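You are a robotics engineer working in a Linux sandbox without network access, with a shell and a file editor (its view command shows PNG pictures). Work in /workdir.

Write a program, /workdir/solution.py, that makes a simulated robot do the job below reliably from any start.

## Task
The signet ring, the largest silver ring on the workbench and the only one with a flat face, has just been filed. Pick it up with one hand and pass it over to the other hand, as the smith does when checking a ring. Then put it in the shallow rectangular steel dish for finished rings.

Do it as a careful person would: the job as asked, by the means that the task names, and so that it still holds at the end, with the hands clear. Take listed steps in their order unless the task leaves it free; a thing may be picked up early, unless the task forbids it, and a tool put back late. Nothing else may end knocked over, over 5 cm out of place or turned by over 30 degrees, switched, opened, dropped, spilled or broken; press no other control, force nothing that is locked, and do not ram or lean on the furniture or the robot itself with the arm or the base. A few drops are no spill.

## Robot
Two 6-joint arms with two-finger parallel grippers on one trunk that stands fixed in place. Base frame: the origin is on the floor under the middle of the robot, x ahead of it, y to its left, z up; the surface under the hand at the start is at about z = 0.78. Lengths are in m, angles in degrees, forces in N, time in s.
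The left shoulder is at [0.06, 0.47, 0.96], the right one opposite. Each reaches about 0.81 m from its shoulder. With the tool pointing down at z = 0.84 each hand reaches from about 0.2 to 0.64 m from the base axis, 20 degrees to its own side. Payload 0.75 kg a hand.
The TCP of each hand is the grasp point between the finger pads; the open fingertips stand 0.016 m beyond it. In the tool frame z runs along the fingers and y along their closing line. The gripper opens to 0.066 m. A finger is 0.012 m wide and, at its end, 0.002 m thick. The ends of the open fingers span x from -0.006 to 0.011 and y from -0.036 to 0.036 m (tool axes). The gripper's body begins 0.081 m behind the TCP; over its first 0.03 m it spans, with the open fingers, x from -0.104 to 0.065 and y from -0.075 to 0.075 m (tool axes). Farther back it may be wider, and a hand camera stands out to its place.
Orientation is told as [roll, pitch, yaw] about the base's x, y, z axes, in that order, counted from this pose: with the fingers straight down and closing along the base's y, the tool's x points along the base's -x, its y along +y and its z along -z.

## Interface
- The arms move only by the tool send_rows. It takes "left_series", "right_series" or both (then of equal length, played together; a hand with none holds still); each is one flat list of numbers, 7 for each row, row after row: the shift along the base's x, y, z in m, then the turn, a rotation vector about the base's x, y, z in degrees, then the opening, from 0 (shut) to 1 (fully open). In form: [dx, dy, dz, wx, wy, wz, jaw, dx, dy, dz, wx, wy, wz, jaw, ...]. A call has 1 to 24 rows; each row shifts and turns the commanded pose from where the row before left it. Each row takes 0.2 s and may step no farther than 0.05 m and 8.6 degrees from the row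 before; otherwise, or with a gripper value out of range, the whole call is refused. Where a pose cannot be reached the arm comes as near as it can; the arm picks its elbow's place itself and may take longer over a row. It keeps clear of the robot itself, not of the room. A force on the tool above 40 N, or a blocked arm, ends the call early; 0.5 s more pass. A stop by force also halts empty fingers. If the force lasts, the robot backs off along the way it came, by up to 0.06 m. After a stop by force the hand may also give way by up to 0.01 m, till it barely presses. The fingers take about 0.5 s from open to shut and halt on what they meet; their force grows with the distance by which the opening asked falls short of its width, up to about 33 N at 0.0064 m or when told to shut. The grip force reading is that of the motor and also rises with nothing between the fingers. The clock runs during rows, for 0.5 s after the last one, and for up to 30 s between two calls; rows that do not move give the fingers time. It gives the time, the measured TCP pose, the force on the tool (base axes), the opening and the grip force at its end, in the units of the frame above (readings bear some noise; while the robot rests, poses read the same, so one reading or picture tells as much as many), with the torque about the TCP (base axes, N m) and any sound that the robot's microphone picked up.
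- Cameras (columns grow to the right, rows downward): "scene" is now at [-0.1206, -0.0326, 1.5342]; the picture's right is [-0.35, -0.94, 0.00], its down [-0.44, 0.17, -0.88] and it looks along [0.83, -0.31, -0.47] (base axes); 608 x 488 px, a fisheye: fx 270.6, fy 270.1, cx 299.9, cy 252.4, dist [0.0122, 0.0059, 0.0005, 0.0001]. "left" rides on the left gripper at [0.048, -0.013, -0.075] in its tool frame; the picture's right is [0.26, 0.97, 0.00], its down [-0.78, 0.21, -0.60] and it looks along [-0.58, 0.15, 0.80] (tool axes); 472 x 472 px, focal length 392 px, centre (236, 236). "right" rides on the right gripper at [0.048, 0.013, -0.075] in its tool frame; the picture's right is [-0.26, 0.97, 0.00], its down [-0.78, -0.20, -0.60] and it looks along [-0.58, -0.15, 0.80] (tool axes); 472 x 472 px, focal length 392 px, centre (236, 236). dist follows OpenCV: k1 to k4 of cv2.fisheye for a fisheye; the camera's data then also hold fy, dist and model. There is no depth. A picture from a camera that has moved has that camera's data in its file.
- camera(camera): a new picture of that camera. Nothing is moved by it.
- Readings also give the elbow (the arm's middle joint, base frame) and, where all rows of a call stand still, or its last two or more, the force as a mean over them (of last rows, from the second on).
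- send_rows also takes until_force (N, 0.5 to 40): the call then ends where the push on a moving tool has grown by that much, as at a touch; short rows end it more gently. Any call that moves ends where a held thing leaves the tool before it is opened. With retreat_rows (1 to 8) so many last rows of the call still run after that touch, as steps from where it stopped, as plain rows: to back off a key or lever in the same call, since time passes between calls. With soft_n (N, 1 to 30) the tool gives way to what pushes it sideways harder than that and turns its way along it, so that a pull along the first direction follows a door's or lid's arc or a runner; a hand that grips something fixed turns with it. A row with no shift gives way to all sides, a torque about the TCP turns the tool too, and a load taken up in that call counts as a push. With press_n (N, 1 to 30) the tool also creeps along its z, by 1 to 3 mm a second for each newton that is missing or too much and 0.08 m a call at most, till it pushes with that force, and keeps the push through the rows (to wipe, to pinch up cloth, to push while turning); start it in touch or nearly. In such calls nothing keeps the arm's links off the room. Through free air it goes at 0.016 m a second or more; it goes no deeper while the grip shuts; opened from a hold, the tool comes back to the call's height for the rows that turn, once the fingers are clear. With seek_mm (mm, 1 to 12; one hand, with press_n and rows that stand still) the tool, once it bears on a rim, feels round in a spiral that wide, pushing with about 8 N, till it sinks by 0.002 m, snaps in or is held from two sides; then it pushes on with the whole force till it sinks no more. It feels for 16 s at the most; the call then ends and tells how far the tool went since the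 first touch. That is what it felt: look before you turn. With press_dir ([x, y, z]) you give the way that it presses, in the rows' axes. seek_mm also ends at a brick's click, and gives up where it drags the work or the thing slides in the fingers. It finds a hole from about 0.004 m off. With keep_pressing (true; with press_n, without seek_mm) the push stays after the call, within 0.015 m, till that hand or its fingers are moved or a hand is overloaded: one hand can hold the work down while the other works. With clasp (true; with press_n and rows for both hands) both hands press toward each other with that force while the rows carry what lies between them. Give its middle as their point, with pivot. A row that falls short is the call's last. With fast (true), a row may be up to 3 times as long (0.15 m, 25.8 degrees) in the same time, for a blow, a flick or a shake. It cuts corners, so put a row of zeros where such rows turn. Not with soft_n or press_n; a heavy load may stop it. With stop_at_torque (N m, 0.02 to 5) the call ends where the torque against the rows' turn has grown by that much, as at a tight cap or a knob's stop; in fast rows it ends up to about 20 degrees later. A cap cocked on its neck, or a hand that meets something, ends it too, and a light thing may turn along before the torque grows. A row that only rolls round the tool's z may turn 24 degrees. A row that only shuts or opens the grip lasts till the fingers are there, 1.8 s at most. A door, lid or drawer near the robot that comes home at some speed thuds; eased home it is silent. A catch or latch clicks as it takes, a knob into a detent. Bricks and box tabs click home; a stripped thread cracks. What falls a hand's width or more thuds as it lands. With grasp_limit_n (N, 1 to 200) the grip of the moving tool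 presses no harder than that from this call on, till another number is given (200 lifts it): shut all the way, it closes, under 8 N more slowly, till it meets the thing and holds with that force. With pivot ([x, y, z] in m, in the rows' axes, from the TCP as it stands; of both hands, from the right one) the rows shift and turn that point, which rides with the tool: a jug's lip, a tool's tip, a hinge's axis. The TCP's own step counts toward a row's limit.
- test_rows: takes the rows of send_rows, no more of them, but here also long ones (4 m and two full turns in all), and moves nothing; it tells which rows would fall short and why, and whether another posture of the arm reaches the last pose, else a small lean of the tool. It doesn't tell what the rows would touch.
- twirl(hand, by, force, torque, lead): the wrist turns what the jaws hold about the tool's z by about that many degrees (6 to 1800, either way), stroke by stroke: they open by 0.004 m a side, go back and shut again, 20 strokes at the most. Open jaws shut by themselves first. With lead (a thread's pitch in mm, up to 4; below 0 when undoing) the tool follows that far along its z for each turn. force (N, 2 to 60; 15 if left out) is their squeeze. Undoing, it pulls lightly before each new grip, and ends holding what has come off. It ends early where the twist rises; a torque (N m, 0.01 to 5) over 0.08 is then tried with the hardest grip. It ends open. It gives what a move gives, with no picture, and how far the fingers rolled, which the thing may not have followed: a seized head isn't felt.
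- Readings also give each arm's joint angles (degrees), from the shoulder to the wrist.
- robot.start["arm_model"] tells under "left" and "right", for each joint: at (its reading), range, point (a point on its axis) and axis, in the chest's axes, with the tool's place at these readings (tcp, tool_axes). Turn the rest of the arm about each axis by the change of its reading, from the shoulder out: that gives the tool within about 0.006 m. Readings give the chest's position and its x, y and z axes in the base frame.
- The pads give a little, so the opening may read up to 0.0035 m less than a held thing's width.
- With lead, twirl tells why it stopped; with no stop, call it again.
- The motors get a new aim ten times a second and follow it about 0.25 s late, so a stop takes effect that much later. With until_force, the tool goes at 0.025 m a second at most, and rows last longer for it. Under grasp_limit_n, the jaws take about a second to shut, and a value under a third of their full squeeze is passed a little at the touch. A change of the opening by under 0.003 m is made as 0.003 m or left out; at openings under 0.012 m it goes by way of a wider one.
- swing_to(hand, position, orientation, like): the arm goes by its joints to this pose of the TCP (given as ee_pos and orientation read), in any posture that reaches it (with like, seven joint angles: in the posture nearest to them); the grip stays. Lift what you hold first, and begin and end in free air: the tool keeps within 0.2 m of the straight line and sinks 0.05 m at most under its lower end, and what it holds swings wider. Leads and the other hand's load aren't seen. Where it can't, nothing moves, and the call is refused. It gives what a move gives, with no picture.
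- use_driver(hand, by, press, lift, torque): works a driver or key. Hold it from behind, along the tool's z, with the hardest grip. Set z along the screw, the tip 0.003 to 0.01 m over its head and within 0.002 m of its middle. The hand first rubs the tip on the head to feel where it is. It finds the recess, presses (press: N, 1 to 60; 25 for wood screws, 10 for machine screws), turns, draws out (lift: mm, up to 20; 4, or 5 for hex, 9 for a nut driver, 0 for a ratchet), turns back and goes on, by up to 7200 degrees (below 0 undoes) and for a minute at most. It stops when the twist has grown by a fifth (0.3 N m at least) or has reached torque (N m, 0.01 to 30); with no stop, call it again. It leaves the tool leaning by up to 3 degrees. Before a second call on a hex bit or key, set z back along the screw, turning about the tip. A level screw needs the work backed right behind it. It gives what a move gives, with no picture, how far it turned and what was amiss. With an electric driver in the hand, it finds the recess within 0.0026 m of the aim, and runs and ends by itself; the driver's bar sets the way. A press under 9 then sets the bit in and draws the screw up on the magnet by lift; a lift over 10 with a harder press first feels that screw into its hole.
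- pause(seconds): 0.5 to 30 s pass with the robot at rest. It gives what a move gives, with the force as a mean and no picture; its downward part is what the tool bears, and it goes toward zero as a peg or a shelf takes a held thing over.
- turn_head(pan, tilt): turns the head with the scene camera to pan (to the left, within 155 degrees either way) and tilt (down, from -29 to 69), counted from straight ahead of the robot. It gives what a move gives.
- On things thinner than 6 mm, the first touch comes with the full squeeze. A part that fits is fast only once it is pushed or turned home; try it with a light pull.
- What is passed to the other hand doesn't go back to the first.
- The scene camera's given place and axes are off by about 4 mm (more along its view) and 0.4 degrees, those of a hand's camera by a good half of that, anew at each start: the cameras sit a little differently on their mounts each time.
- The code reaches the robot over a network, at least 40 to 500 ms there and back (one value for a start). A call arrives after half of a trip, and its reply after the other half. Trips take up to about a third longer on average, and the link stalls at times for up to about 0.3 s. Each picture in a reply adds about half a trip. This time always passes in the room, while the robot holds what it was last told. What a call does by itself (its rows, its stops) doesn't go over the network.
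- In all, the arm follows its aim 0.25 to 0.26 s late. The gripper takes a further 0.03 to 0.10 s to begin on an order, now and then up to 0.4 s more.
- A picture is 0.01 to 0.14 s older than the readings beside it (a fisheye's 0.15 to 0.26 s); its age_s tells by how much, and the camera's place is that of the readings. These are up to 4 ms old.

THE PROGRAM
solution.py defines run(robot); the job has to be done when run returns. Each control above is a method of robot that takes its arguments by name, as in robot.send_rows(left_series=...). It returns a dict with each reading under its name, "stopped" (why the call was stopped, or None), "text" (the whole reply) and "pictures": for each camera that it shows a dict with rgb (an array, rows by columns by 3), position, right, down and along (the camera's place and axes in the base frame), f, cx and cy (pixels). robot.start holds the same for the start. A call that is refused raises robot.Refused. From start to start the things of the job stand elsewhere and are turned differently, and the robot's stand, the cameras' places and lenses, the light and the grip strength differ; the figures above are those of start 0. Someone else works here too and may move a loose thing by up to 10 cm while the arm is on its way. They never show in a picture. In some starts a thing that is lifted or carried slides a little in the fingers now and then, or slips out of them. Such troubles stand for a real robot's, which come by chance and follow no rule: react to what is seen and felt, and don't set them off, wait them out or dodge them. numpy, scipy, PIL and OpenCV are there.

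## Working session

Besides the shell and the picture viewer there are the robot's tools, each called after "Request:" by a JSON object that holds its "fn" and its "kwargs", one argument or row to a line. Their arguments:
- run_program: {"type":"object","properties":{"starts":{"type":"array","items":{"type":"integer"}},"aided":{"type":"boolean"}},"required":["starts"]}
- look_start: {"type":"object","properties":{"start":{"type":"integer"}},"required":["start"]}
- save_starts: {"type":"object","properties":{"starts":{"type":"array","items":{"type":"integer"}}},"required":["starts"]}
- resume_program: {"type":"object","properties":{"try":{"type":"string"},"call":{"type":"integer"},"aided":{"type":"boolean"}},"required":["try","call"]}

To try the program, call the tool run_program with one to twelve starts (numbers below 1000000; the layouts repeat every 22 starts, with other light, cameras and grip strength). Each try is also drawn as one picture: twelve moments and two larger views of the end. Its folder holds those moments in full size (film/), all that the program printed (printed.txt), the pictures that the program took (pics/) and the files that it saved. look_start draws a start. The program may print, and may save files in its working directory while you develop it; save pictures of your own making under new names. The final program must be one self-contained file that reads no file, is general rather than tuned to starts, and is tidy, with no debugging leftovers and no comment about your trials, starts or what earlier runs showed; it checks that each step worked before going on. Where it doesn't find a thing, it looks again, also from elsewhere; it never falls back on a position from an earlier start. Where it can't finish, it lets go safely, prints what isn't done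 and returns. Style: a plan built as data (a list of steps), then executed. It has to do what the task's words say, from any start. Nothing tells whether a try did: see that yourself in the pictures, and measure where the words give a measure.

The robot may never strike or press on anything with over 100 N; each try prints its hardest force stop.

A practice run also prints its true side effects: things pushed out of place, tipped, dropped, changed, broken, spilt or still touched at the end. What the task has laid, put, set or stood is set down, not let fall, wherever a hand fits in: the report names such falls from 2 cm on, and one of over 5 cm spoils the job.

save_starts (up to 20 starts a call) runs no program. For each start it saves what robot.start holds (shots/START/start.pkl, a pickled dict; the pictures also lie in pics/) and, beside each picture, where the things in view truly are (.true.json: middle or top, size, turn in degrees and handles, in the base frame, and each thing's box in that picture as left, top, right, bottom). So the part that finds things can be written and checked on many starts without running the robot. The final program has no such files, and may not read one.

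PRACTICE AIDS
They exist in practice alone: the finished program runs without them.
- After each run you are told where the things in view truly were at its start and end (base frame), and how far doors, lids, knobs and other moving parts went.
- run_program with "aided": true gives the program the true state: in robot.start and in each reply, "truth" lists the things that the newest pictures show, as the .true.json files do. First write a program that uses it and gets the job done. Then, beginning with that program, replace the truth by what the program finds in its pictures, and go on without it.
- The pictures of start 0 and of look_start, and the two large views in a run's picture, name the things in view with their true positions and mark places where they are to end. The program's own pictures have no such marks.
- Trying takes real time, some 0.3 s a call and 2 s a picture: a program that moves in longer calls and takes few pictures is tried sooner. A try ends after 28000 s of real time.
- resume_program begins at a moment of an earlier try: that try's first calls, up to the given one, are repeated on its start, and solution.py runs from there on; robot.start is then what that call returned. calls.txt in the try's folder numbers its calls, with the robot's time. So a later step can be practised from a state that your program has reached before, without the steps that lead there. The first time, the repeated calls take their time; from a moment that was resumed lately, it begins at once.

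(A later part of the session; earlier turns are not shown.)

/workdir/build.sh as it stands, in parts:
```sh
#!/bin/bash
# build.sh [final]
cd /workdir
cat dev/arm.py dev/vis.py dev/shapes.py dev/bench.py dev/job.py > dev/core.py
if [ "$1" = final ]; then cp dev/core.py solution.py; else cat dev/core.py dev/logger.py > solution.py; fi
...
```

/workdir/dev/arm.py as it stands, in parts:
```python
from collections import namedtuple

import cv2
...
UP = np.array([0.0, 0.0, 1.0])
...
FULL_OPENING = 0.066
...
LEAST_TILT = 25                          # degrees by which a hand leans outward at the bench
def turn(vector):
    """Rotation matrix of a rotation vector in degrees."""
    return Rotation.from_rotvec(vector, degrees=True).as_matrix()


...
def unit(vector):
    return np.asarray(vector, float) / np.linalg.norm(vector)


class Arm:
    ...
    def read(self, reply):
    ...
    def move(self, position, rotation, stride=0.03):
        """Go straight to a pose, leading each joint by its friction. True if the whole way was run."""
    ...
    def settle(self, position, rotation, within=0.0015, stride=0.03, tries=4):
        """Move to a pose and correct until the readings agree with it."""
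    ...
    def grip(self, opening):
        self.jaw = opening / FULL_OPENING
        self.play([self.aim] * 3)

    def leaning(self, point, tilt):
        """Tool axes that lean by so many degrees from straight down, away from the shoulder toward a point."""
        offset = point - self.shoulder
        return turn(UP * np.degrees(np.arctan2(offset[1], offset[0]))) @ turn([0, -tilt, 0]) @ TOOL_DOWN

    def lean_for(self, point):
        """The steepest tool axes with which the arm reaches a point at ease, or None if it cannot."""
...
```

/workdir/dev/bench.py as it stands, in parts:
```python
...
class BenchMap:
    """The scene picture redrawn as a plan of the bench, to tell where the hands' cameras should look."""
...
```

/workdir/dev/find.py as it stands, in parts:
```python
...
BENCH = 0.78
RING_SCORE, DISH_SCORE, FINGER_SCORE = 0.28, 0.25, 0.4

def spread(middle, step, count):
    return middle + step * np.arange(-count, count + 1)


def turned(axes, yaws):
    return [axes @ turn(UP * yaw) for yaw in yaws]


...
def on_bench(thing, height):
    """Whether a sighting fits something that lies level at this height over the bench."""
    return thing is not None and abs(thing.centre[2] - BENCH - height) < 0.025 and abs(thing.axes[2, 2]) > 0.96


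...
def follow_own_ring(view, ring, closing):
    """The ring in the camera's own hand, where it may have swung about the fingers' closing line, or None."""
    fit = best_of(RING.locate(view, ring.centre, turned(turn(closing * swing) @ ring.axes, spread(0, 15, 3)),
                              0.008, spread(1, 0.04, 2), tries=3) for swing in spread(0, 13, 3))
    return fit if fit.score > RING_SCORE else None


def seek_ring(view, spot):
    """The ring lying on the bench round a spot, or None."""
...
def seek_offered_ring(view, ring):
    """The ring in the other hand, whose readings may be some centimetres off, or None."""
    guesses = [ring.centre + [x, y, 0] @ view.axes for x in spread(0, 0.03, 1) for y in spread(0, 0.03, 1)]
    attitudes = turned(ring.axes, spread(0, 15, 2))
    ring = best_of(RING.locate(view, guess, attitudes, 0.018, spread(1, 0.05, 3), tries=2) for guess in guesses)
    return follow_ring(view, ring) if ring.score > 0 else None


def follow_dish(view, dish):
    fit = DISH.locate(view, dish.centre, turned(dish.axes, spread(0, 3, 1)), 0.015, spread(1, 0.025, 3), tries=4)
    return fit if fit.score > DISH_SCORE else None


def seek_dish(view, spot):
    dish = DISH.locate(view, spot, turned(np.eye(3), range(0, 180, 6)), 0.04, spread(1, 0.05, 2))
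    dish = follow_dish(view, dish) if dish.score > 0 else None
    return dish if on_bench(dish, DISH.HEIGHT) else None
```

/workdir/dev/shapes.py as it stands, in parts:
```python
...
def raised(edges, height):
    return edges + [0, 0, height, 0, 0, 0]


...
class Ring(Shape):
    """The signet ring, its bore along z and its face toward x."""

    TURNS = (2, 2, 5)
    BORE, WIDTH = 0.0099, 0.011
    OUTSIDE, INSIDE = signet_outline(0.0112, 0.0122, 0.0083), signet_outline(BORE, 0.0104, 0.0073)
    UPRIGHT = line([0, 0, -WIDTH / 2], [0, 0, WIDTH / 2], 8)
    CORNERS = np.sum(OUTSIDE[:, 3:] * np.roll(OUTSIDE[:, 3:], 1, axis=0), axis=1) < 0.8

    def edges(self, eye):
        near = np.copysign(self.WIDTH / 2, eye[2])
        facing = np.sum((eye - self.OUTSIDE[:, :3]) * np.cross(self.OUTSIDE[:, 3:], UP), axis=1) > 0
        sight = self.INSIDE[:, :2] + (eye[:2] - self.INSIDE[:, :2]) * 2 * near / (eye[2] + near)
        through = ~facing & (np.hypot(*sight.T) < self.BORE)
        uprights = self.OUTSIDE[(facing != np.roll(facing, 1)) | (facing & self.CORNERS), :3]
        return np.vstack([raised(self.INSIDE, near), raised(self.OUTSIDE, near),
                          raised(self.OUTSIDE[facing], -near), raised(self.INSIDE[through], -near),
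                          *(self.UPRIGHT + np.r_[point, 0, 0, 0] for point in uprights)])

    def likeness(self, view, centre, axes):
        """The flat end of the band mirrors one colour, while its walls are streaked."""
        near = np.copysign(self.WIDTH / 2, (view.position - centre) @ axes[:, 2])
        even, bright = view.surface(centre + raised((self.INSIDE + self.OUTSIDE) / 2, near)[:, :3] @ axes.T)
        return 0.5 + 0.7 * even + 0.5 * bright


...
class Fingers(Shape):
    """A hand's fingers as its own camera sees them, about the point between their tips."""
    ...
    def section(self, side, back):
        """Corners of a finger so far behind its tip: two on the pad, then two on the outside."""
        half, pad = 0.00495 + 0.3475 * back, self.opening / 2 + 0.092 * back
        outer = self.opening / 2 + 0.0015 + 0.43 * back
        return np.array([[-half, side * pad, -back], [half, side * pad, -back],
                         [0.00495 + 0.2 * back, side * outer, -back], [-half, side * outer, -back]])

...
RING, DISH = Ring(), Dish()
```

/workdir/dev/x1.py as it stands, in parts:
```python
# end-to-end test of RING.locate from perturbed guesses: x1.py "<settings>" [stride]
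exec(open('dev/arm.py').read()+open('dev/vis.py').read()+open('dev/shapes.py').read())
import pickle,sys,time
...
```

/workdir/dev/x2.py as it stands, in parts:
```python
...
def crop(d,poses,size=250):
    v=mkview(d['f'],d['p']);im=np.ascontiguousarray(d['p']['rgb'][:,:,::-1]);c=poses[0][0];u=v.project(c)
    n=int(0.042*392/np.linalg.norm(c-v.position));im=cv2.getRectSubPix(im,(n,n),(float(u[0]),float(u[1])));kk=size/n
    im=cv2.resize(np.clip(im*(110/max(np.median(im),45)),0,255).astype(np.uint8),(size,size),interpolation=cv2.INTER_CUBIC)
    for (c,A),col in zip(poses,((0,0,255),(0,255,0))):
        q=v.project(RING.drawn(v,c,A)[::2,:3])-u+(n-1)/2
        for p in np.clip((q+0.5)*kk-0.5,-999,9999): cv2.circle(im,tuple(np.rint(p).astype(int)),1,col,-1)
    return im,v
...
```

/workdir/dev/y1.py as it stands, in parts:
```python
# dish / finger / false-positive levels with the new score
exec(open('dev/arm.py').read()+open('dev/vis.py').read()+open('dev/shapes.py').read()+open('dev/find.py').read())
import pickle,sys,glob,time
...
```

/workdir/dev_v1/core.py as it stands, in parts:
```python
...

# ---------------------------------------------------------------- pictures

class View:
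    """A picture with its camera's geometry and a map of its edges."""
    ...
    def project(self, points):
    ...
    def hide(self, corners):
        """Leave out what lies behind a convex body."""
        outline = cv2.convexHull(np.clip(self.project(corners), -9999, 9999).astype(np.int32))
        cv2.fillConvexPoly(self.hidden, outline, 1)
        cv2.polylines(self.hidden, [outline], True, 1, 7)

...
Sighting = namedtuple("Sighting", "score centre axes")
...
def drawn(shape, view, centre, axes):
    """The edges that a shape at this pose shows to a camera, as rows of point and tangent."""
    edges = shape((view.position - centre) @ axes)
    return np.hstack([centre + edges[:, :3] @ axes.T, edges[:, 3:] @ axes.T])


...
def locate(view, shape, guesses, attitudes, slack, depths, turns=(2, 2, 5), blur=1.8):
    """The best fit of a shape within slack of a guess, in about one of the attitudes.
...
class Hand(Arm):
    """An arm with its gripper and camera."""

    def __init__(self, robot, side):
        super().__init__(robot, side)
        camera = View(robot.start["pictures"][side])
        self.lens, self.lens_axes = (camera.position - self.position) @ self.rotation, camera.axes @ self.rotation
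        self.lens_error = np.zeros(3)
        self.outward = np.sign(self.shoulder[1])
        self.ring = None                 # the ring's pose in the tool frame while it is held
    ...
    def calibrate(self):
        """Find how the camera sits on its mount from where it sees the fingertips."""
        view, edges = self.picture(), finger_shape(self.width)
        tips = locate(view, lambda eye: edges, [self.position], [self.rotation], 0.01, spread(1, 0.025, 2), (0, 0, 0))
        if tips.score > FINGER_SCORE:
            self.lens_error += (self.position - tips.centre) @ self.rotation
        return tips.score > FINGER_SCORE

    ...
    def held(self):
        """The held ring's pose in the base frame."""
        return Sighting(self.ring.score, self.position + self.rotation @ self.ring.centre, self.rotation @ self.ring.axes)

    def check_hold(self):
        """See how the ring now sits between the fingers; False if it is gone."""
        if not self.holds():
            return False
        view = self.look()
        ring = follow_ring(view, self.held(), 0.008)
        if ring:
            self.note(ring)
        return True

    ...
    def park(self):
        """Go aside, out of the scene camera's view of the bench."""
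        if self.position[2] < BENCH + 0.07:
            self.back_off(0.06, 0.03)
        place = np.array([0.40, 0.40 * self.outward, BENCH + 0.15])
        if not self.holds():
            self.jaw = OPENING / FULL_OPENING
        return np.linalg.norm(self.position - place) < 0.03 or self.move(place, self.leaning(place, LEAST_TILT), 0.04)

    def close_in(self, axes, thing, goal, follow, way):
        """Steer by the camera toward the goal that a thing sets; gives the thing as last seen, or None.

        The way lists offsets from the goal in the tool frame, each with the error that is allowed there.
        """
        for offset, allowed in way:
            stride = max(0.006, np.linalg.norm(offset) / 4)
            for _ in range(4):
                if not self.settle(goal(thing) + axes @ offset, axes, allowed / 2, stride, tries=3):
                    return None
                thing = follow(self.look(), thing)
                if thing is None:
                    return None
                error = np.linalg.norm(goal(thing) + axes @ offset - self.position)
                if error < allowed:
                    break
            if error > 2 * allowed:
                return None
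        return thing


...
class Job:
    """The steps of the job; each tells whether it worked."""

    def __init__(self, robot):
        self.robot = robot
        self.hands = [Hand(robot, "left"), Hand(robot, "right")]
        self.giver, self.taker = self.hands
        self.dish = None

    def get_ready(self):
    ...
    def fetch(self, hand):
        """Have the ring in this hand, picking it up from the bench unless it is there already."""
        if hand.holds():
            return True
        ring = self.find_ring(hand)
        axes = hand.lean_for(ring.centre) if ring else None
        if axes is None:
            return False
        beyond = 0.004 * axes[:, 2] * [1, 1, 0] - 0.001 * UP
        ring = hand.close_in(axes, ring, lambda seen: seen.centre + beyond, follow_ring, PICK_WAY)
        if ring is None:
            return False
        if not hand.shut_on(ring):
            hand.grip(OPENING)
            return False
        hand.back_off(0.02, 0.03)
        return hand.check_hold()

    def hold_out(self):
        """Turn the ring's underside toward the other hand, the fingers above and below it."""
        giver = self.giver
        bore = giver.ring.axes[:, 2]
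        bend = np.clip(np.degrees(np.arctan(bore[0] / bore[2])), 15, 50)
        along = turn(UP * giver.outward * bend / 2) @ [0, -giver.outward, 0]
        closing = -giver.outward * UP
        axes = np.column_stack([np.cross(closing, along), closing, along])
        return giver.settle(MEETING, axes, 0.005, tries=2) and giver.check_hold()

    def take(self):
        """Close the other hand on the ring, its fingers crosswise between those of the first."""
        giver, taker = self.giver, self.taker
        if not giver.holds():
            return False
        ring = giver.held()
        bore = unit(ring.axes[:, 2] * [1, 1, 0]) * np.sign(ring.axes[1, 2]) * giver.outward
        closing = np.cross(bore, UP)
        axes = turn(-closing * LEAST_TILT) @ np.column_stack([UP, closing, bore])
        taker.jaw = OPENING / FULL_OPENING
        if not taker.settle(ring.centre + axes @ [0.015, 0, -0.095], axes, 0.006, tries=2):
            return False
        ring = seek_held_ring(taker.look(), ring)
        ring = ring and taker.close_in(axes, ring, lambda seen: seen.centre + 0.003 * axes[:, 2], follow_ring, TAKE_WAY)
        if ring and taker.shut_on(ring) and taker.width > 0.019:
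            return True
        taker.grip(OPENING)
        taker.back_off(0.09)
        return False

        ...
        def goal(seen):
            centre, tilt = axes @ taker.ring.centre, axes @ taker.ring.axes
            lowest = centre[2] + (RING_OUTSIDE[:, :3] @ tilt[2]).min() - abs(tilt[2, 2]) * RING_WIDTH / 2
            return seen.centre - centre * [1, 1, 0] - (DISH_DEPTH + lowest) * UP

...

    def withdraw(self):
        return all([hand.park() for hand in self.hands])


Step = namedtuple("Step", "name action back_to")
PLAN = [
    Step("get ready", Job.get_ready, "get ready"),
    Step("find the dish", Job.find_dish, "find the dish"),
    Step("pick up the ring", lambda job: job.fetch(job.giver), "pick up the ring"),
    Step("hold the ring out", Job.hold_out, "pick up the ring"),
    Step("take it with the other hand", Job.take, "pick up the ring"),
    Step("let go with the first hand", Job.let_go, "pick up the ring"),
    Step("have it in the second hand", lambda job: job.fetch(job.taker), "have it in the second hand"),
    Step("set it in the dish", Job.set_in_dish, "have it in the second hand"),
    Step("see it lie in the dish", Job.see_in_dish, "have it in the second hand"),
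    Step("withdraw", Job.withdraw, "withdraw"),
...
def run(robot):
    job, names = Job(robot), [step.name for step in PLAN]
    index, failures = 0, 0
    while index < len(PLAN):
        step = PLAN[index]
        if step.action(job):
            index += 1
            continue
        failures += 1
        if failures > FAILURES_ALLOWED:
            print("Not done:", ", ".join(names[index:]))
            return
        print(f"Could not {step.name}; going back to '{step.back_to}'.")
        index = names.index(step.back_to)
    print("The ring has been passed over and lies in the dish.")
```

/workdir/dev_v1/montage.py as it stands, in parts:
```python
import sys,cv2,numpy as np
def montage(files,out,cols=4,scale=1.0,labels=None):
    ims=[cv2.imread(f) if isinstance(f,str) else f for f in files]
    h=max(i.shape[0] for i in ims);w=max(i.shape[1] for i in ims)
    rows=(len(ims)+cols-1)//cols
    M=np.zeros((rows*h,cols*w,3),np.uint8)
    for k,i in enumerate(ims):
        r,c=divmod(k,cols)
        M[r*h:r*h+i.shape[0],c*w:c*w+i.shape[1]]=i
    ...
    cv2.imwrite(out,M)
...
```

View /workdir/viz/a.png

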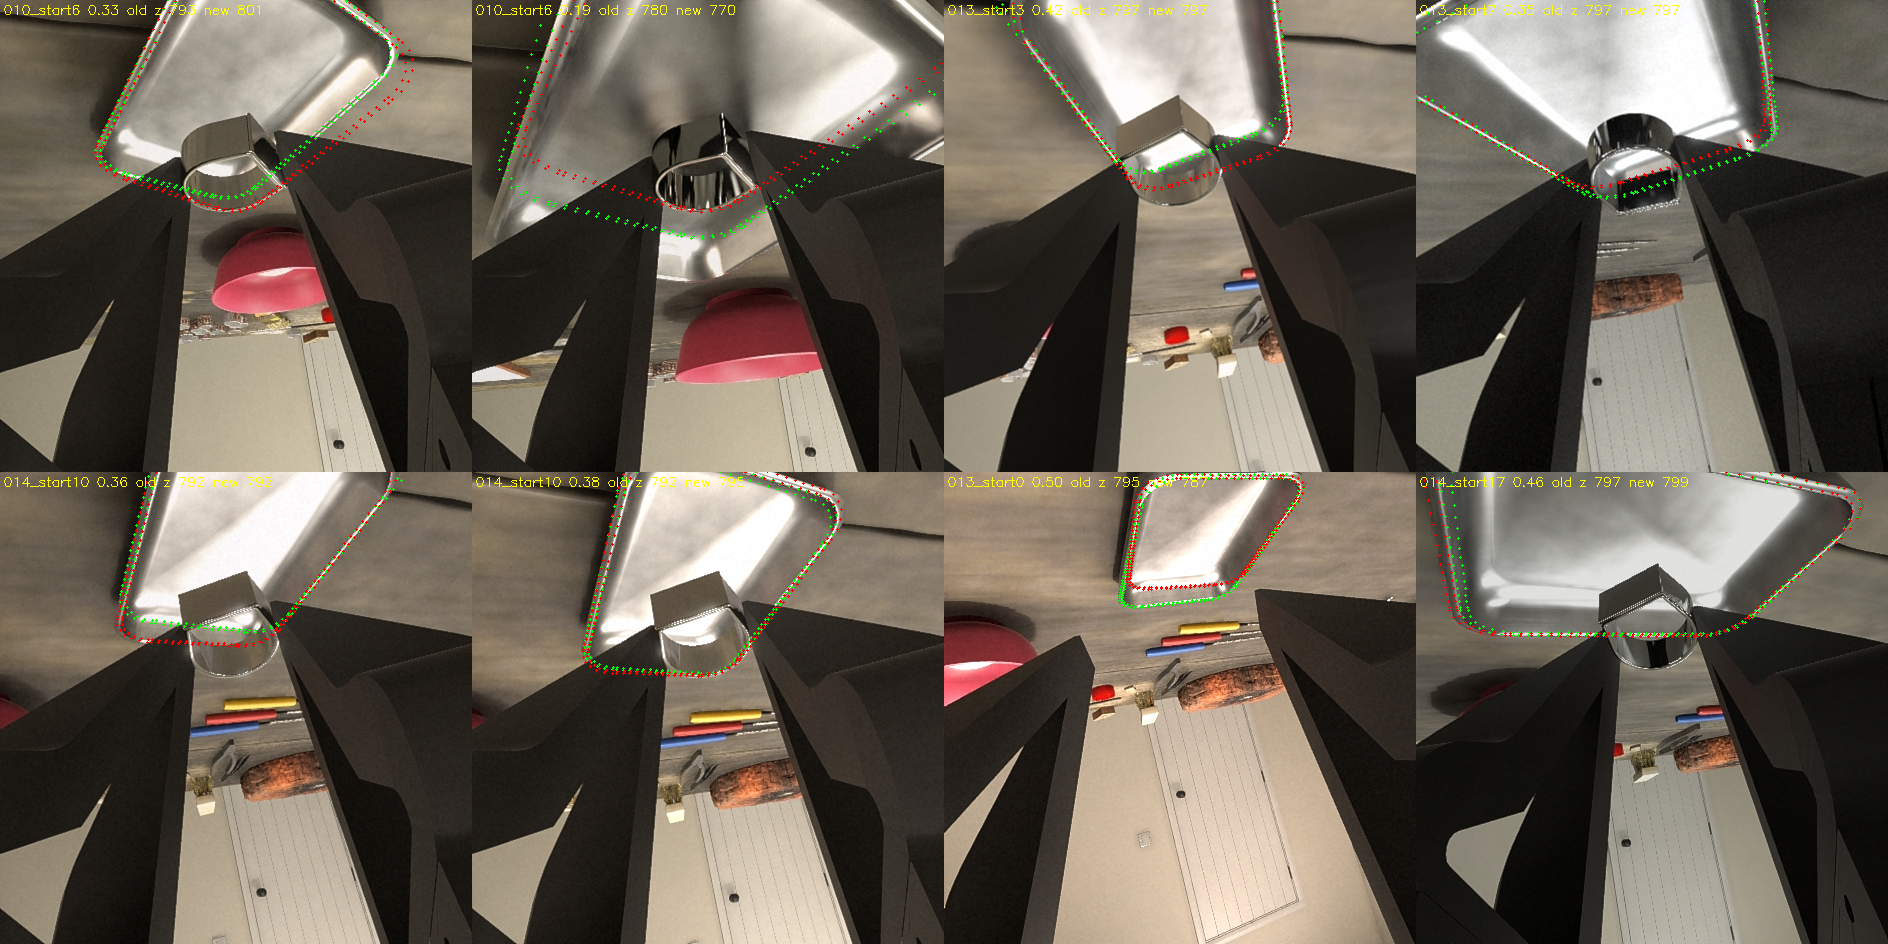

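```bash
cd /workdir && python - <<'EOF'
s=open('dev/find.py').read()
a=s.index('def follow_dish')
s=s[:a]+'''def follow_dish(view, dish):
    """The dish, of which only a part may show, where it was, or None."""
    fit = DISH.locate(view, dish.centre, turned(dish.axes, spread(0, 2, 1)), 0.005, spread(1, 0.015, 2))
    return fit if fit.score > DISH_SCORE / 2 else None


def seek_dish(view, spot):
    """The dish on the bench round a spot, or None."""
    dish = DISH.locate(view, spot, turned(np.eye(3), range(0, 180, 6)), 0.04, spread(1, 0.03, 4))
    dish = follow_dish(view, dish) if dish.score > 0 else None
    return dish if on_bench(dish, DISH.HEIGHT) and dish.score > DISH_SCORE else None


def lies_in(dish, point):
    return np.all(np.abs((point - dish.centre) @ dish.axes)[:2] < DISH.SIZE / 2 - 0.008)
'''
s=s.replace("0.28, 0.25, 0.4","0.28, 0.34, 0.4")
open('dev/find.py','w').write(s)
EOF
cat > dev/job.py <<'EOF'


# ---------------------------------------------------------------- the hands

OPENING = 0.044                          # with which a hand goes for the ring


class Hand(Arm):
    """An arm with its gripper and camera."""

    def __init__(self, robot, side):
        super().__init__(robot, side)
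        camera = View(robot.start["pictures"][side])
        self.lens, self.lens_axes = (camera.position - self.position) @ self.rotation, camera.axes @ self.rotation
        self.lens_error = np.zeros(3)
        self.outward = np.sign(self.shoulder[1])
        self.ring = None                 # the ring's pose in the tool frame while it is held

    def picture(self):
        view = View(self.robot.camera(camera=self.side)["pictures"][self.side])
        self.rotation = Rotation.from_matrix(view.axes.T @ self.lens_axes).as_matrix()
        self.position = view.position - self.rotation @ self.lens
        view.position += self.rotation @ self.lens_error
        return view

    def look(self, past_ring=True):
        """A picture without the hand's own fingers and, unless told otherwise, without what they hold."""
        view, fingers = self.picture(), Fingers(self.width)
        for side in (-1, 1):
            corners = np.vstack([fingers.section(side, back) for back in (0.0, 0.07)])
            view.hide(self.position + corners @ self.rotation.T)
        if past_ring and self.ring:
            view.hide(self.position + self.load() @ self.rotation.T)
        return view

    def calibrate(self):
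        """Find how the camera sits on its mount from where it sees the fingertips."""
        view = self.picture()
        tips = Fingers(self.width).locate(view, self.position, [self.rotation], 0.01, spread(1, 0.025, 2))
        if tips.score > FINGER_SCORE:
            self.lens_error += (self.position - tips.centre) @ self.rotation
        return tips.score > FINGER_SCORE

    def holds(self):
        """Whether the fingers, told afresh to shut, still have the ring between them."""
        if self.ring:
            self.grip(0.0)
            if not 0.007 < self.width < 0.031:
                self.release()
        return self.ring is not None

    def shut_on(self, ring):
        """Close by stages, since a polished ring shoots out of fingers that snap shut."""
        for opening in (0.029, 0.019):
            self.grip(opening)
        self.note(ring)
        self.ring.centre[1] = 0.0
        return self.holds()

    def release(self, opening=OPENING):
        self.grip(opening)
        self.ring = None

    def note(self, ring):
        self.ring = Sighting(ring.score, (ring.centre - self.position) @ self.rotation, self.rotation.T @ ring.axes)

    def held(self):
        """The held ring's pose in the base frame."""
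        return Sighting(self.ring.score, self.position + self.rotation @ self.ring.centre, self.rotation @ self.ring.axes)

    def load(self):
        """Points round the held ring, in the tool frame."""
        return self.ring.centre + RING.HULL @ self.ring.axes.T

    def check_hold(self):
        """See how the ring now sits between the fingers; False if it is gone."""
        if not self.holds():
            return False
        view = self.look(past_ring=False)
        ring = follow_own_ring(view, self.held(), self.rotation[:, 1])
        if ring:
            self.note(ring)
        return True

    def setting_place(self, point, axes):
        """Where the fingertips are when the held ring is over a point and it, or a fingertip, touches down there."""
        lowest = (np.vstack([self.load(), Fingers(self.width).section(1, 0.0)]) @ axes[2]).min()
        return point - (axes @ self.ring.centre) * [1, 1, 0] - lowest * UP

    def set_down(self, point, axes):
        if not self.settle(self.setting_place(point, axes), axes, 0.002, 0.006, tries=2) or not self.holds():
            return False
        self.release(self.width + 0.012)
        self.back_off(0.0, 0.04)
        return True

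    def back_off(self, distance, rise=0.0):
        return self.move(self.position - distance * self.rotation[:, 2] + rise * UP, self.rotation)

    def hover(self, spot, lookout):
        """Hold the camera over a spot; False if that is out of reach."""
        axes = self.lean_for(spot)
        if axes is None:
            return False
        if self.position[2] < BENCH + 0.04:
            self.back_off(0.0, 0.04)
        return self.settle(spot + axes @ lookout, axes, 0.008, 0.04, tries=2)

    def park(self):
        """Go aside, out of the scene camera's view of the bench."""
        place = np.array([0.40, 0.40 * self.outward, BENCH + 0.15])
        if np.linalg.norm(self.position - place) < 0.03:
            return True
        if self.position[2] < BENCH + 0.07:
            self.back_off(0.06, 0.03)
        if self.ring is None:
            self.jaw = OPENING / FULL_OPENING
        return self.move(place, self.leaning(place, LEAST_TILT), 0.04)

    def close_in(self, axes, thing, goal, follow, way):
        """Steer by the camera toward the goal that a thing sets; gives the thing as last seen, or None.

        The way lists offsets from the goal in the tool frame, each with the error that is allowed there.
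        """
        for offset, allowed in way:
            stride, centres = max(0.006, np.linalg.norm(offset) / 4), []
            for _ in range(4):
                if not self.settle(goal(thing) + axes @ offset, axes, allowed / 2, stride, tries=3):
                    return None
                thing = follow(self.look(), thing)
                if thing is None:
                    return None
                centres.append(thing.centre)
                thing = thing._replace(centre=np.median(centres, axis=0))
                error = np.linalg.norm(goal(thing) + axes @ offset - self.position)
                if error < allowed:
                    break
            if error > 2 * allowed:
                return None
        return thing


# ---------------------------------------------------------------- the job

RING_LOOKOUT, DISH_LOOKOUT = np.array([0.025, 0, -0.11]), np.array([0.02, 0, -0.13])
PICK_WAY = [([0.005, 0, -0.055], 0.006), ([0, 0, -0.025], 0.004), ([0, 0, 0], 0.003)]
TAKE_WAY = [([0.005, 0, -0.05], 0.006), ([0, 0, -0.025], 0.003), ([0, 0, 0], 0.0025)]
PLACE_WAY = [([0, 0, -0.07], 0.01), ([-0.008, 0, -0.035], 0.008)]
MEETING = np.array([0.47, 0.0, BENCH + 0.14])
HEAD_POSES = [(0, 45), (15, 50), (-15, 50)]


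class Job:
    """The steps of the job; each tells whether it worked."""

    def __init__(self, robot):
        self.robot = robot
        self.hands = [Hand(robot, "left"), Hand(robot, "right")]
        self.giver, self.taker = self.hands
        self.dish = None
        self.misses = 0                  # searches in a row that found nothing

    def get_ready(self):
        return all([hand.park() and hand.calibrate() for hand in self.hands])

    def spots(self, height, pick):
        """Where a thing may be: first what the scene camera suggests, then, after a miss, the whole bench."""
        for hand in self.hands:
            hand.park()
        pan, tilt = HEAD_POSES[self.misses % len(HEAD_POSES)]
        self.robot.turn_head(pan=pan, tilt=tilt)
        self.robot.pause(seconds=0.5)
        yield from pick(BenchMap(View(self.robot.camera(camera="scene")["pictures"]["scene"]), BENCH + height))[:5]
        if self.dish:
            yield np.r_[self.dish.centre[:2], BENCH + height]
        if self.misses:
            for row, x in enumerate(spread(0.56, 0.1, 2)):
                for y in spread(0, 0.1 * (-1) ** row, 3):
                    yield np.array([x, y, BENCH + height])

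    def search(self, spots, hands, lookout, seek):
        """Look over spot after spot with the nearest of these hands; gives the hand and what it found, or None."""
        for spot in spots:
            hand = min(hands, key=lambda hand: np.linalg.norm(spot - hand.shoulder))
            for other in self.hands:
                if other is not hand:
                    other.park()
            thing = seek(hand.look(), spot) if hand.hover(spot, lookout) else None
            if thing:
                self.misses = 0
                return hand, thing
        self.misses += 1
        return None, None

    def find_dish(self):
        """The hand that is nearer to the dish will be the second one."""
        spots = self.spots(DISH.HEIGHT, BenchMap.dish_spots)
        hand, self.dish = self.search(spots, self.hands, DISH_LOOKOUT, seek_dish)
        if hand is self.giver:
            self.giver, self.taker = self.taker, self.giver
        return self.dish is not None

    def fetch(self, hand):
        """Have the ring in this hand, picking it up from the bench unless it is there already."""
        if hand.holds():
            return True
        _, ring = self.search(self.spots(RING.WIDTH / 2, BenchMap.ring_spots), [hand], RING_LOOKOUT, seek_ring)
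        if ring is None:
            return False
        axes = hand.lean_for(ring.centre)
        if axes is None:
            axes = hand.rotation
        beyond = 0.0135 * axes[:, 2] * [1, 1, 0] - 0.001 * UP
        ring = hand.close_in(axes, ring, lambda seen: seen.centre + beyond, follow_ring, PICK_WAY)
        if ring is None or not hand.shut_on(ring):
            return False
        return hand.settle(hand.position + 0.05 * UP, axes, 0.02, 0.012, tries=1) and hand.check_hold()

    def hold_out(self):
        """Turn the ring's underside toward the other hand, the fingers above and below it."""
        giver = self.giver
        bore = giver.ring.axes[:, 2]
        bend = np.clip(np.degrees(np.arctan(bore[0] / bore[2])), 15, 50)
        along = turn(UP * giver.outward * bend / 2) @ [0, -giver.outward, 0]
        closing = -giver.outward * UP
        axes = np.column_stack([np.cross(closing, along), closing, along])
        return giver.settle(MEETING, axes, 0.005, tries=2) and giver.check_hold()

    def take(self):
        """Close the other hand on the ring, its fingers crosswise between those of the first."""
        giver, taker = self.giver, self.taker
        ring = giver.held()
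        bore = unit(ring.axes[:, 2] * [1, 1, 0]) * np.sign(ring.axes[1, 2]) * giver.outward
        closing = np.cross(bore, UP)
        axes = turn(-closing * LEAST_TILT) @ np.column_stack([UP, closing, bore])
        lookout = ring.centre + axes @ [0.015, 0, -0.095]
        if not taker.settle(lookout, axes, 0.006, tries=2):
            return False
        ring = seek_offered_ring(taker.look(), ring)
        ring = ring and taker.close_in(axes, ring, lambda seen: seen.centre + 0.005 * axes[:, 2], follow_ring, TAKE_WAY)
        if ring and taker.shut_on(ring) and taker.width > 0.019:
            return True
        taker.release()
        taker.back_off(0.09)
        return False

    def let_go(self):
        """Open the first hand and see that the second has the ring alone."""
        self.giver.release()
        passed = self.taker.holds()
        self.giver.back_off(0.08)
        return passed

    def over_dish(self):
        """Carry the ring to the dish, looking for that again if it has been moved."""
        self.giver.park()
        spots = chain([self.dish.centre], self.spots(DISH.HEIGHT, BenchMap.dish_spots))
        _, dish = self.search(spots, [self.taker], DISH_LOOKOUT, seek_dish)
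        self.dish = dish or self.dish
        return dish is not None and self.taker.check_hold()

    def set_in_dish(self):
        taker = self.taker
        axes = taker.lean_for(self.dish.centre - DISH.HEIGHT * UP)
        if axes is None:
            return False
        dish = taker.close_in(axes, self.dish, lambda seen: taker.setting_place(seen.centre - DISH.DEPTH * UP, axes),
                              follow_dish, PLACE_WAY)
        if dish is None or not taker.check_hold():
            return False
        self.dish = dish
        return taker.set_down(dish.centre - DISH.DEPTH * UP, axes)

    def see_in_dish(self):
        taker = self.taker
        taker.grip(OPENING)
        for lookout in (RING_LOOKOUT, RING_LOOKOUT + [-0.015, 0.015, 0.02]):
            taker.hover(self.dish.centre, lookout)
            view = taker.look()
            dish = seek_dish(view, self.dish.centre)
            ring = dish and seek_ring(view, dish.centre - (DISH.DEPTH - RING.WIDTH / 2) * UP)
            if ring and lies_in(dish, ring.centre):
                return True
        return False

    def withdraw(self):
        return all([hand.park() for hand in self.hands])

    def give_up(self):
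        """Lay the ring on the free bench in front of the robot, if a hand has it, and clear both hands."""
        spot = np.r_[MEETING[:2], BENCH]
        for hand in sorted(self.hands, key=lambda hand: hand.ring is not None):
            if hand.holds():
                hand.hover(spot, RING_LOOKOUT)
                hand.set_down(spot, hand.leaning(spot, LEAST_TILT))
            hand.park()


Step = namedtuple("Step", "name action back_to")
PLAN = [
    Step("get ready", Job.get_ready, "get ready"),
    Step("find the dish", Job.find_dish, "find the dish"),
    Step("pick up the ring", lambda job: job.fetch(job.giver), "pick up the ring"),
    Step("hold the ring out", Job.hold_out, "pick up the ring"),
    Step("take it with the other hand", Job.take, "pick up the ring"),
    Step("let go with the first hand", Job.let_go, "pick up the ring"),
    Step("have it in the second hand", lambda job: job.fetch(job.taker), "have it in the second hand"),
    Step("carry it to the dish", Job.over_dish, "have it in the second hand"),
    Step("set it in the dish", Job.set_in_dish, "have it in the second hand"),
    Step("see it lie in the dish", Job.see_in_dish, "have it in the second hand"),
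    Step("withdraw", Job.withdraw, "withdraw"),
]
TRIES_A_STEP, MISSES_ALLOWED = 6, 2


def run(robot):
    job, names = Job(robot), [step.name for step in PLAN]
    index, failures = 0, Counter()
    while index < len(PLAN):
        step = PLAN[index]
        if step.action(job):
            index += 1
            continue
        failures[step.name] += 1
        if failures[step.name] == TRIES_A_STEP or job.misses > MISSES_ALLOWED:
            job.give_up()
            print("Not done:", ", ".join(names[index:]))
            return
        print(f"Could not {step.name}; going back to '{step.back_to}'.")
        index = names.index(step.back_to)
    print("The ring has been passed over and lies in the dish.")
EOF
python - <<'EOF'
s=open('dev/arm.py').read().replace("from collections import namedtuple\n","from collections import Counter, namedtuple\nfrom itertools import chain\n");open('dev/arm.py','w').write(s)
s=open('dev/shapes.py').read().replace("    UPRIGHT =","    HULL = np.vstack([raised(OUTSIDE, -WIDTH / 2), raised(OUTSIDE, WIDTH / 2)])[:, :3]\n    UPRIGHT =");open('dev/shapes.py','w').write(s)
s=open('build.sh').read().replace("dev/bench.py dev/job.py","dev/bench.py dev/find.py dev/job.py");open('build.sh','w').write(s)
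EOF
cat > dev/logger.py <<'EOF'

# ---- development wrapper ----
import pickle as _pickle, sys as _sys
class _Log:
    def __init__(s,robot):
        s._r=robot; s.start=robot.start; s.Refused=robot.Refused; s.log=[('start',{},robot.start)]; s.tag=''; s.fits=[]; s.txt=[]; s.known={}
    def __getattr__(s,name):
        f=getattr(s._r,name)
        def g(**k):
            rep=f(**k); s.log.append((name+':'+s.tag,k,rep))
            for t in rep.get('truth',[]): s.known[t['name']]=t
            if rep.get('stopped') or 'out of reach' in rep.get('text','') or 'short' in rep.get('text',''): s.say('   !! '+str(rep.get('stopped'))+' | '+rep['text'][:300].replace('\n',' '))
            if 'sound' in rep.get('text','') : s.say('   ~~ '+rep['text'][rep['text'].index('sound'):][:100].replace('\n',' '))
            return rep
        return g
    def say(s,t): s.txt.append(f'{len(s.log)-1:3d} {t}')
_run=run
def run(robot):
    np.set_printoptions(precision=1,suppress=True,linewidth=200)
    r=_Log(robot); G=globals(); undo=[]; best=[None]
    def patch(o,n,f):
        old=o[n] if isinstance(o,dict) else getattr(o,n); undo.append((o,n,old))
        o.__setitem__(n,f(old)) if isinstance(o,dict) else setattr(o,n,f(old))
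    def loc(old):
        def g(self,*a,**k):
            f=old(self,*a,**k)
            if best[0] is None or f.score>best[0][0].score: best[0]=(f,type(self).__name__)
            return f
        return g
    patch(Shape,'locate',loc); depth=[0]
    def finder(name):
        def mk(old):
            def g(view,prior,*a):
                if not depth[0]: best[0]=None
                depth[0]+=1; o=old(view,prior,*a); depth[0]-=1
                if depth[0]==0:
                    f,sh=best[0]; f=o or f; p=prior.centre if isinstance(prior,Sighting) else prior
                    r.fits.append((len(r.log)-1,r.tag,name,sh,view.position.copy(),np.packbits(view.hidden>0),tuple(f),tuple(prior),o is not None))
                    t=r.known.get({'Ring':'polished signet ring','Dish':'steel dish'}[sh])
                    r.say(f'   {name} {f.score:.2f} at {f.centre*1e3} moved {(f.centre-p)*1e3} axis {f.axes[:,2]*57.3}'+(f" true {t['centre']} tilt {t['tilt']}" if t else '')+('' if o else ' NONE'))
                return o
            return g
        patch(G,name,mk)
    for n in [n for n in G if n.startswith(('follow_','seek_'))]: finder(n)
    def wrap(cls,name,fmt):
        def mk(f):
            def g(self,*a,**k):
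                o=f(self,*a,**k); r.say(fmt(self,a,o)); return o
            return g
        patch(cls,name,mk)
    wrap(Arm,'move',lambda s,a,o:f'   move {s.side[0]} to {np.array(a[0])*1e3} err {(s.position-a[0])*1e3} tilt {np.degrees(np.arccos(-a[1][2,2])):.0f} {"" if o else "FAIL"} w {s.width*1e3:.1f}')
    wrap(Arm,'grip',lambda s,a,o:f'   grip {s.side[0]} {a[0]:.3f} -> {s.width*1e3:.1f}')
    wrap(Hand,'note',lambda s,a,o:f'   in {s.side[0]} hand {s.ring.centre*1e3} axis {s.ring.axes[:,2]*57.3}')
    wrap(Hand,'calibrate',lambda s,a,o:f'   lens {o} {s.lens_error*1e3}')
    def tagged(st):
        def g(job):
            r.tag=st.name; r.say('== '+st.name); o=st.action(job)
            if not o: r.say('== FAILED '+st.name)
            return o
        return st._replace(action=g)
    keep=PLAN[:]; PLAN[:]=[tagged(s) for s in PLAN]
    try: _run(r)
    finally:
        PLAN[:]=keep
        for o,n,old in undo[::-1]: o.__setitem__(n,old) if isinstance(o,dict) else setattr(o,n,old)
        _pickle.dump(r.log,open('log.pkl','wb')); _pickle.dump(r.fits,open('fits.pkl','wb')); open('o.txt','w').write('\n'.join(r.txt)+'\n')
EOF
cat > dev/showfit.py <<'EOF'
# showfit.py out cols crop(0=full) run:idx[,idx..] ...
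exec(open('dev/core.py').read())
import pickle,sys
from montage import montage
ims=[];lab=[];crop=int(sys.argv[3])
for a in sys.argv[4:]:
    d,idx=a.split(':');log=pickle.load(open(f'runs/{d}/log.pkl','rb'));fits=pickle.load(open(f'runs/{d}/fits.pkl','rb'))
    for i in map(int,idx.split(',')):
        n,k,r=log[i];p=r['pictures'][k['camera']];v=View(p);F=[f for f in fits if f[0]==i]
        im=np.ascontiguousarray(p['rgb'][:,:,::-1]);q=np.zeros((0,2));kk=1;sc=0
        if F:
            f=F[-1];v.position=f[4];sc,c,A=f[6];q=v.project(globals()[f[3].upper()].drawn(v,c,A)[::2,:3])
            if crop:
                u=v.project(c);im=cv2.getRectSubPix(im,(crop,crop),(float(u[0]),float(u[1])));q=q-u+(crop-1)/2;kk=400/crop
        im=np.clip(im*(100/max(np.median(im),60)),0,255).astype(np.uint8);im=cv2.resize(im,None,fx=kk,fy=kk,interpolation=cv2.INTER_CUBIC)
        for p in np.clip((q+0.5)*kk-0.5,-999,9999): cv2.circle(im,tuple(np.rint(p).astype(int)),1,(0,0,255),-1)
        ims.append(im);lab.append(f'{d} #{i} {sc:.2f}')
montage(ims,sys.argv[1],int(sys.argv[2]),1,lab)
EOF
cat > dev/brief.py <<'EOF'
import sys,re,glob
for d in sys.argv[1:]:
    L=open(d+'/o.txt').read().split('\n');sc={};out=[];st=''
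    for l in L:
        m=re.match(r'\s*(\d+)\s+(\w+) (-?\d\.\d\d) at',l)
        if '== ' in l and 'FAILED' not in l: st=l.split('== ')[1].split()[0]
        if m: sc.setdefault('own' if 'own' in m[2] else st,[]).append(m[3][2:]+('!' if 'NONE' in l else ''))
        if 'FAIL' in l or '!!' in l or '~~' in l: out.append(re.sub(r'\s+',' ',l)[:90])
        if ' in l hand' in l or ' in r hand' in l:
            x=[float(t) for t in re.findall(r'-?\d+\.\d*',l.split('hand')[1])];sc.setdefault('in',[]).append(f'{l.split()[2]}({x[0]:.0f} {x[2]:.0f} {abs(x[3]):.0f})')
    print('#',d[5:],L[-2].split()[0],'|',' '.join(k+':'+','.join(v) for k,v in sc.items()))
    for o in out: print('    ',o)
EOF
./build.sh
```

```text
994 solution.py
```

Request:
{"fn": "run_program", "kwargs": {
  "starts": [11,16,18,15,8,21],
  "aided": true
}}

```text
start 11: the program ran to its end; ended at 322 s after 170 calls; force stops 0; side effects: none; picture: runs/020_start11/film.png
truly, at the start (base frame, m): steel dish middle [0.664, -0.094, 0.789], turned 156.0 degrees; pink plastic bowl middle [0.745, -0.235, 0.8], turned 90.0 degrees; borax cake middle [0.745, -0.235, 0.794], turned 90.0 degrees
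truly, at the end (base frame, m): polished signet ring middle [0.605, -0.13, 0.791], turned 112.0 degrees; steel dish middle [0.667, -0.092, 0.789], turned 157.0 degrees; white rinse bowl middle [0.625, 0.455, 0.805], turned 90.0 degrees; polishing mop middle [0.73, -0.533, 0.888], turned to -0.0 degrees (shut 0.0, open 360.0); scale middle [0.725, 0.31, 0.789], turned 90.0 degrees; bath lid middle [0.781, 0.54, 0.908], turned to -0.0 degrees (shut 0.0, open 105.0); pink plastic bowl middle [0.745, -0.235, 0.8], turned 90.0 degrees; borax cake middle [0.745, -0.235, 0.794], turned 90.0 degrees; ultrasonic bath middle [0.78, 0.54, 0.842], turned 90.0 degrees; fine emery stick middle [0.796, -0.45, 0.783], turned 91.0 degrees; bench polisher middle [0.73, -0.67, 0.859], turned 90.0 degrees
truly, parts that move: scale tare button slides from 0 (shut) to 2 (open) mm: -0 at the start, -0 to -0 on the way, -0 at the end; bath lid turns from 0 (shut) to 105 (open) degrees: -0 at the start, -0 to -0 on the way, -0 at the end; polishing mop turns from 0 (shut) to 360 (open) degrees: -0 at the start, -0 to -0 on the way, -0 at the end; flat-nose pliers handle turns from 0 (shut) to 28 (open) degrees: 0 at the start, 0 to 0 on the way, 0 at the end; round-nose pliers handle turns from 0 (shut) to 28 (open) degrees: 0 at the start, 0 to 0 on the way, 0 at the end; tweezers arm turns from 0 (shut) to 4 (open) degrees: 0 at the start, 0 to 0 on the way, 0 at the end
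Could not pick up the ring; going back to 'pick up the ring'.
Could not carry it to the dish; going back to 'have it in the second hand'.
Could not have it in the second hand; going back to 'have it in the second hand'.
Could not have it in the second hand; going back to 'have it in the second hand'.
Could not have it in the second hand; going back to 'have it in the second hand'.
Could not have it in the second hand; going back to 'have it in the second hand'.
Could not have it in the second hand; going back to 'have it in the second hand'.
Not done: have it in the second hand, carry it to the dish, set it in the dish, see it lie in the dish, withdraw

start 16: the program ran to its end; ended at 240 s after 123 calls; force stops 0; side effects: none; picture: runs/020_start16/film.png
truly, at the start (base frame, m): steel dish middle [0.613, -0.117, 0.789], turned -77.0 degrees; ultrasonic bath plug middle [0.63, 0.788, 0.885], turned 0.0 degrees; ultrasonic bath cord middle [0.656, 0.721, 0.796]; white rinse bowl middle [0.625, 0.555, 0.805], turned 90.0 degrees; pink plastic bowl middle [0.745, -0.135, 0.8], turned 90.0 degrees; borax cake middle [0.745, -0.135, 0.794], turned 90.0 degrees; polishing mop middle [0.73, -0.433, 0.888], turned to -0.0 degrees (shut 0.0, open 360.0)
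truly, at the end (base frame, m): polished signet ring middle [0.613, -0.114, 0.79], turned -36.0 degrees; steel dish middle [0.611, -0.113, 0.789], turned -77.0 degrees; white rinse bowl middle [0.625, 0.555, 0.805], turned 90.0 degrees; polishing mop middle [0.73, -0.433, 0.888], turned to -0.0 degrees (shut 0.0, open 360.0); scale middle [0.725, 0.41, 0.789], turned 90.0 degrees; bench polisher middle [0.73, -0.57, 0.859], turned 90.0 degrees; fine emery stick middle [0.796, -0.349, 0.783], turned 91.0 degrees; bench polisher cord middle [0.657, -0.724, 0.796]
truly, parts that move: polishing mop turns from 0 (shut) to 360 (open) degrees: -0 at the start, -0 to -0 on the way, -0 at the end; scale tare button slides from 0 (shut) to 2 (open) mm: -0 at the start, -0 to -0 on the way, -0 at the end; round-nose pliers handle turns from 0 (shut) to 28 (open) degrees: 0 at the start, 0 to 0 on the way, 0 at the end; flat-nose pliers handle turns from 0 (shut) to 28 (open) degrees: 0 at the start, 0 to 0 on the way, 0 at the end; tweezers arm turns from 0 (shut) to 4 (open) degrees: 0 at the start, 0 to 0 on the way, 0 at the end
Could not pick up the ring; going back to 'pick up the ring'.
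Could not hold the ring out; going back to 'pick up the ring'.
The ring has been passed over and lies in the dish.

start 18: the program ran to its end; ended at 164 s after 93 calls; force stops 0; side effects: none; picture: runs/020_start18/film.png
truly, at the start (base frame, m): steel dish middle [0.596, -0.083, 0.789], turned 35.0 degrees; ultrasonic bath plug middle [0.63, 0.788, 0.885], turned 0.0 degrees; ultrasonic bath cord middle [0.657, 0.72, 0.796]; white rinse bowl middle [0.625, 0.555, 0.805], turned 90.0 degrees
truly, at the end (base frame, m): polished signet ring middle [0.651, 0.019, 0.786], turned 44.0 degrees; steel dish middle [0.596, -0.083, 0.789], turned 35.0 degrees; white rinse bowl middle [0.625, 0.555, 0.805], turned 90.0 degrees; polishing mop middle [0.73, -0.433, 0.888], turned to -0.0 degrees (shut 0.0, open 360.0); scale middle [0.725, 0.41, 0.789], turned 90.0 degrees; bench polisher middle [0.73, -0.57, 0.859], turned 90.0 degrees; fine emery stick middle [0.796, -0.35, 0.783], turned 91.0 degrees
truly, parts that move: round-nose pliers handle turns from 0 (shut) to 28 (open) degrees: 0 at the start, 0 to 0 on the way, 0 at the end; scale tare button slides from 0 (shut) to 2 (open) mm: -0 at the start, -0 to -0 on the way, -0 at the end; polishing mop turns from 0 (shut) to 360 (open) degrees: -0 at the start, -0 to -0 on the way, -0 at the end; flat-nose pliers handle turns from 0 (shut) to 28 (open) degrees: 0 at the start, 0 to 0 on the way, 0 at the end; tweezers arm turns from 0 (shut) to 4 (open) degrees: 0 at the start, 0 to 0 on the way, 0 at the end
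Could not pick up the ring; going back to 'pick up the ring'.
Could not pick up the ring; going back to 'pick up the ring'.
Could not pick up the ring; going back to 'pick up the ring'.
Could not pick up the ring; going back to 'pick up the ring'.
Could not pick up the ring; going back to 'pick up the ring'.
Not done: pick up the ring, hold the ring out, take it with the other hand, let go with the first hand, have it in the second hand, carry it to the dish, set it in the dish, see it lie in the dish, withdraw

start 15: the program ran to its end; ended at 164 s after 80 calls; force stops 0; side effects: none; picture: runs/020_start15/film.png
truly, at the start (base frame, m): polished signet ring middle [0.544, 0.012, 0.786], turned -28.0 degrees; steel dish middle [0.596, -0.137, 0.789], turned 96.0 degrees
truly, at the end (base frame, m): polished signet ring middle [0.596, -0.132, 0.79], turned 122.0 degrees; steel dish middle [0.596, -0.131, 0.789], turned 96.0 degrees; white rinse bowl middle [0.625, 0.455, 0.805], turned 90.0 degrees; polishing mop middle [0.73, -0.533, 0.888], turned to -0.0 degrees (shut 0.0, open 360.0); scale middle [0.725, 0.31, 0.789], turned 90.0 degrees; bath lid middle [0.781, 0.54, 0.908], turned to -0.0 degrees (shut 0.0, open 105.0); pink plastic bowl middle [0.745, -0.235, 0.8], turned 90.0 degrees; borax cake middle [0.745, -0.235, 0.794], turned 90.0 degrees; ultrasonic bath middle [0.78, 0.54, 0.842], turned 90.0 degrees; fine emery stick middle [0.796, -0.45, 0.783], turned 91.0 degrees; bench polisher middle [0.73, -0.67, 0.859], turned 90.0 degrees
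truly, parts that move: bath lid turns from 0 (shut) to 105 (open) degrees: -0 at the start, -0 to -0 on the way, -0 at the end; scale tare button slides from 0 (shut) to 2 (open) mm: -0 at the start, -0 to -0 on the way, -0 at the end; polishing mop turns from 0 (shut) to 360 (open) degrees: -0 at the start, -0 to -0 on the way, -0 at the end; flat-nose pliers handle turns from 0 (shut) to 28 (open) degrees: 0 at the start, 0 to 0 on the way, 0 at the end; tweezers arm turns from 0 (shut) to 4 (open) degrees: 0 at the start, 0 to 0 on the way, 0 at the end
The ring has been passed over and lies in the dish.

start 8: the program ran to its end; ended at 159 s after 74 calls; force stops 0; side effects: none; picture: runs/020_start8/film.png
truly, at the start (base frame, m): polished signet ring middle [0.552, 0.1, 0.786], turned 65.0 degrees; steel dish middle [0.607, -0.175, 0.789], turned -109.0 degrees
truly, at the end (base frame, m): polished signet ring middle [0.607, -0.175, 0.79], turned 32.0 degrees; steel dish middle [0.607, -0.175, 0.789], turned -109.0 degrees; white rinse bowl middle [0.625, 0.555, 0.805], turned 90.0 degrees; polishing mop middle [0.73, -0.433, 0.888], turned to -0.0 degrees (shut 0.0, open 360.0); scale middle [0.725, 0.41, 0.789], turned 90.0 degrees; bench polisher middle [0.73, -0.57, 0.859], turned 90.0 degrees; fine emery stick middle [0.796, -0.35, 0.783], turned 91.0 degrees; bench polisher cord middle [0.657, -0.724, 0.796]; bench polisher plug middle [0.63, -0.788, 0.885], turned -180.0 degrees
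truly, parts that move: round-nose pliers handle turns from 0 (shut) to 28 (open) degrees: 0 at the start, 0 to 0 on the way, 0 at the end; scale tare button slides from 0 (shut) to 2 (open) mm: -0 at the start, -0 to -0 on the way, -0 at the end; polishing mop turns from 0 (shut) to 360 (open) degrees: -0 at the start, -0 to -0 on the way, -0 at the end; flat-nose pliers handle turns from 0 (shut) to 28 (open) degrees: 0 at the start, 0 to 0 on the way, 0 at the end; tweezers arm turns from 0 (shut) to 4 (open) degrees: 0 at the start, 0 to 0 on the way, 0 at the end
The ring has been passed over and lies in the dish.

start 21: the program ran to its end; ended at 205 s after 98 calls; force stops 0; side effects: none; picture: runs/020_start21/film.png
truly, at the start (base frame, m): polished signet ring middle [0.523, 0.044, 0.786], turned 30.0 degrees; steel dish middle [0.67, -0.091, 0.789], turned -156.0 degrees
truly, at the end (base frame, m): polished signet ring middle [0.675, -0.09, 0.79], turned 45.0 degrees; steel dish middle [0.671, -0.091, 0.789], turned -156.0 degrees; white rinse bowl middle [0.625, 0.455, 0.805], turned 90.0 degrees; polishing mop middle [0.73, -0.533, 0.888], turned to -0.0 degrees (shut 0.0, open 360.0); scale middle [0.725, 0.31, 0.789], turned 90.0 degrees; bath lid middle [0.781, 0.54, 0.908], turned to -0.0 degrees (shut 0.0, open 105.0); pink plastic bowl middle [0.745, -0.235, 0.8], turned 90.0 degrees; borax cake middle [0.745, -0.235, 0.794], turned 90.0 degrees; bench polisher middle [0.73, -0.67, 0.859], turned 90.0 degrees; ultrasonic bath middle [0.78, 0.54, 0.842], turned 90.0 degrees; fine emery stick middle [0.796, -0.45, 0.783], turned 91.0 degrees
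truly, parts that move: bath lid turns from 0 (shut) to 105 (open) degrees: -0 at the start, -0 to -0 on the way, -0 at the end; scale tare button slides from 0 (shut) to 2 (open) mm: -0 at the start, -0 to -0 on the way, -0 at the end; polishing mop turns from 0 (shut) to 360 (open) degrees: -0 at the start, -0 to -0 on the way, -0 at the end; flat-nose pliers handle turns from 0 (shut) to 28 (open) degrees: 0 at the start, 0 to 0 on the way, 0 at the end; round-nose pliers handle turns from 0 (shut) to 28 (open) degrees: 0 at the start, 0 to 0 on the way, 0 at the end; tweezers arm turns from 0 (shut) to 4 (open) degrees: 0 at the start, 0 to 0 on the way, 0 at the end
Could not pick up the ring; going back to 'pick up the ring'.
The ring has been passed over and lies in the dish.
```

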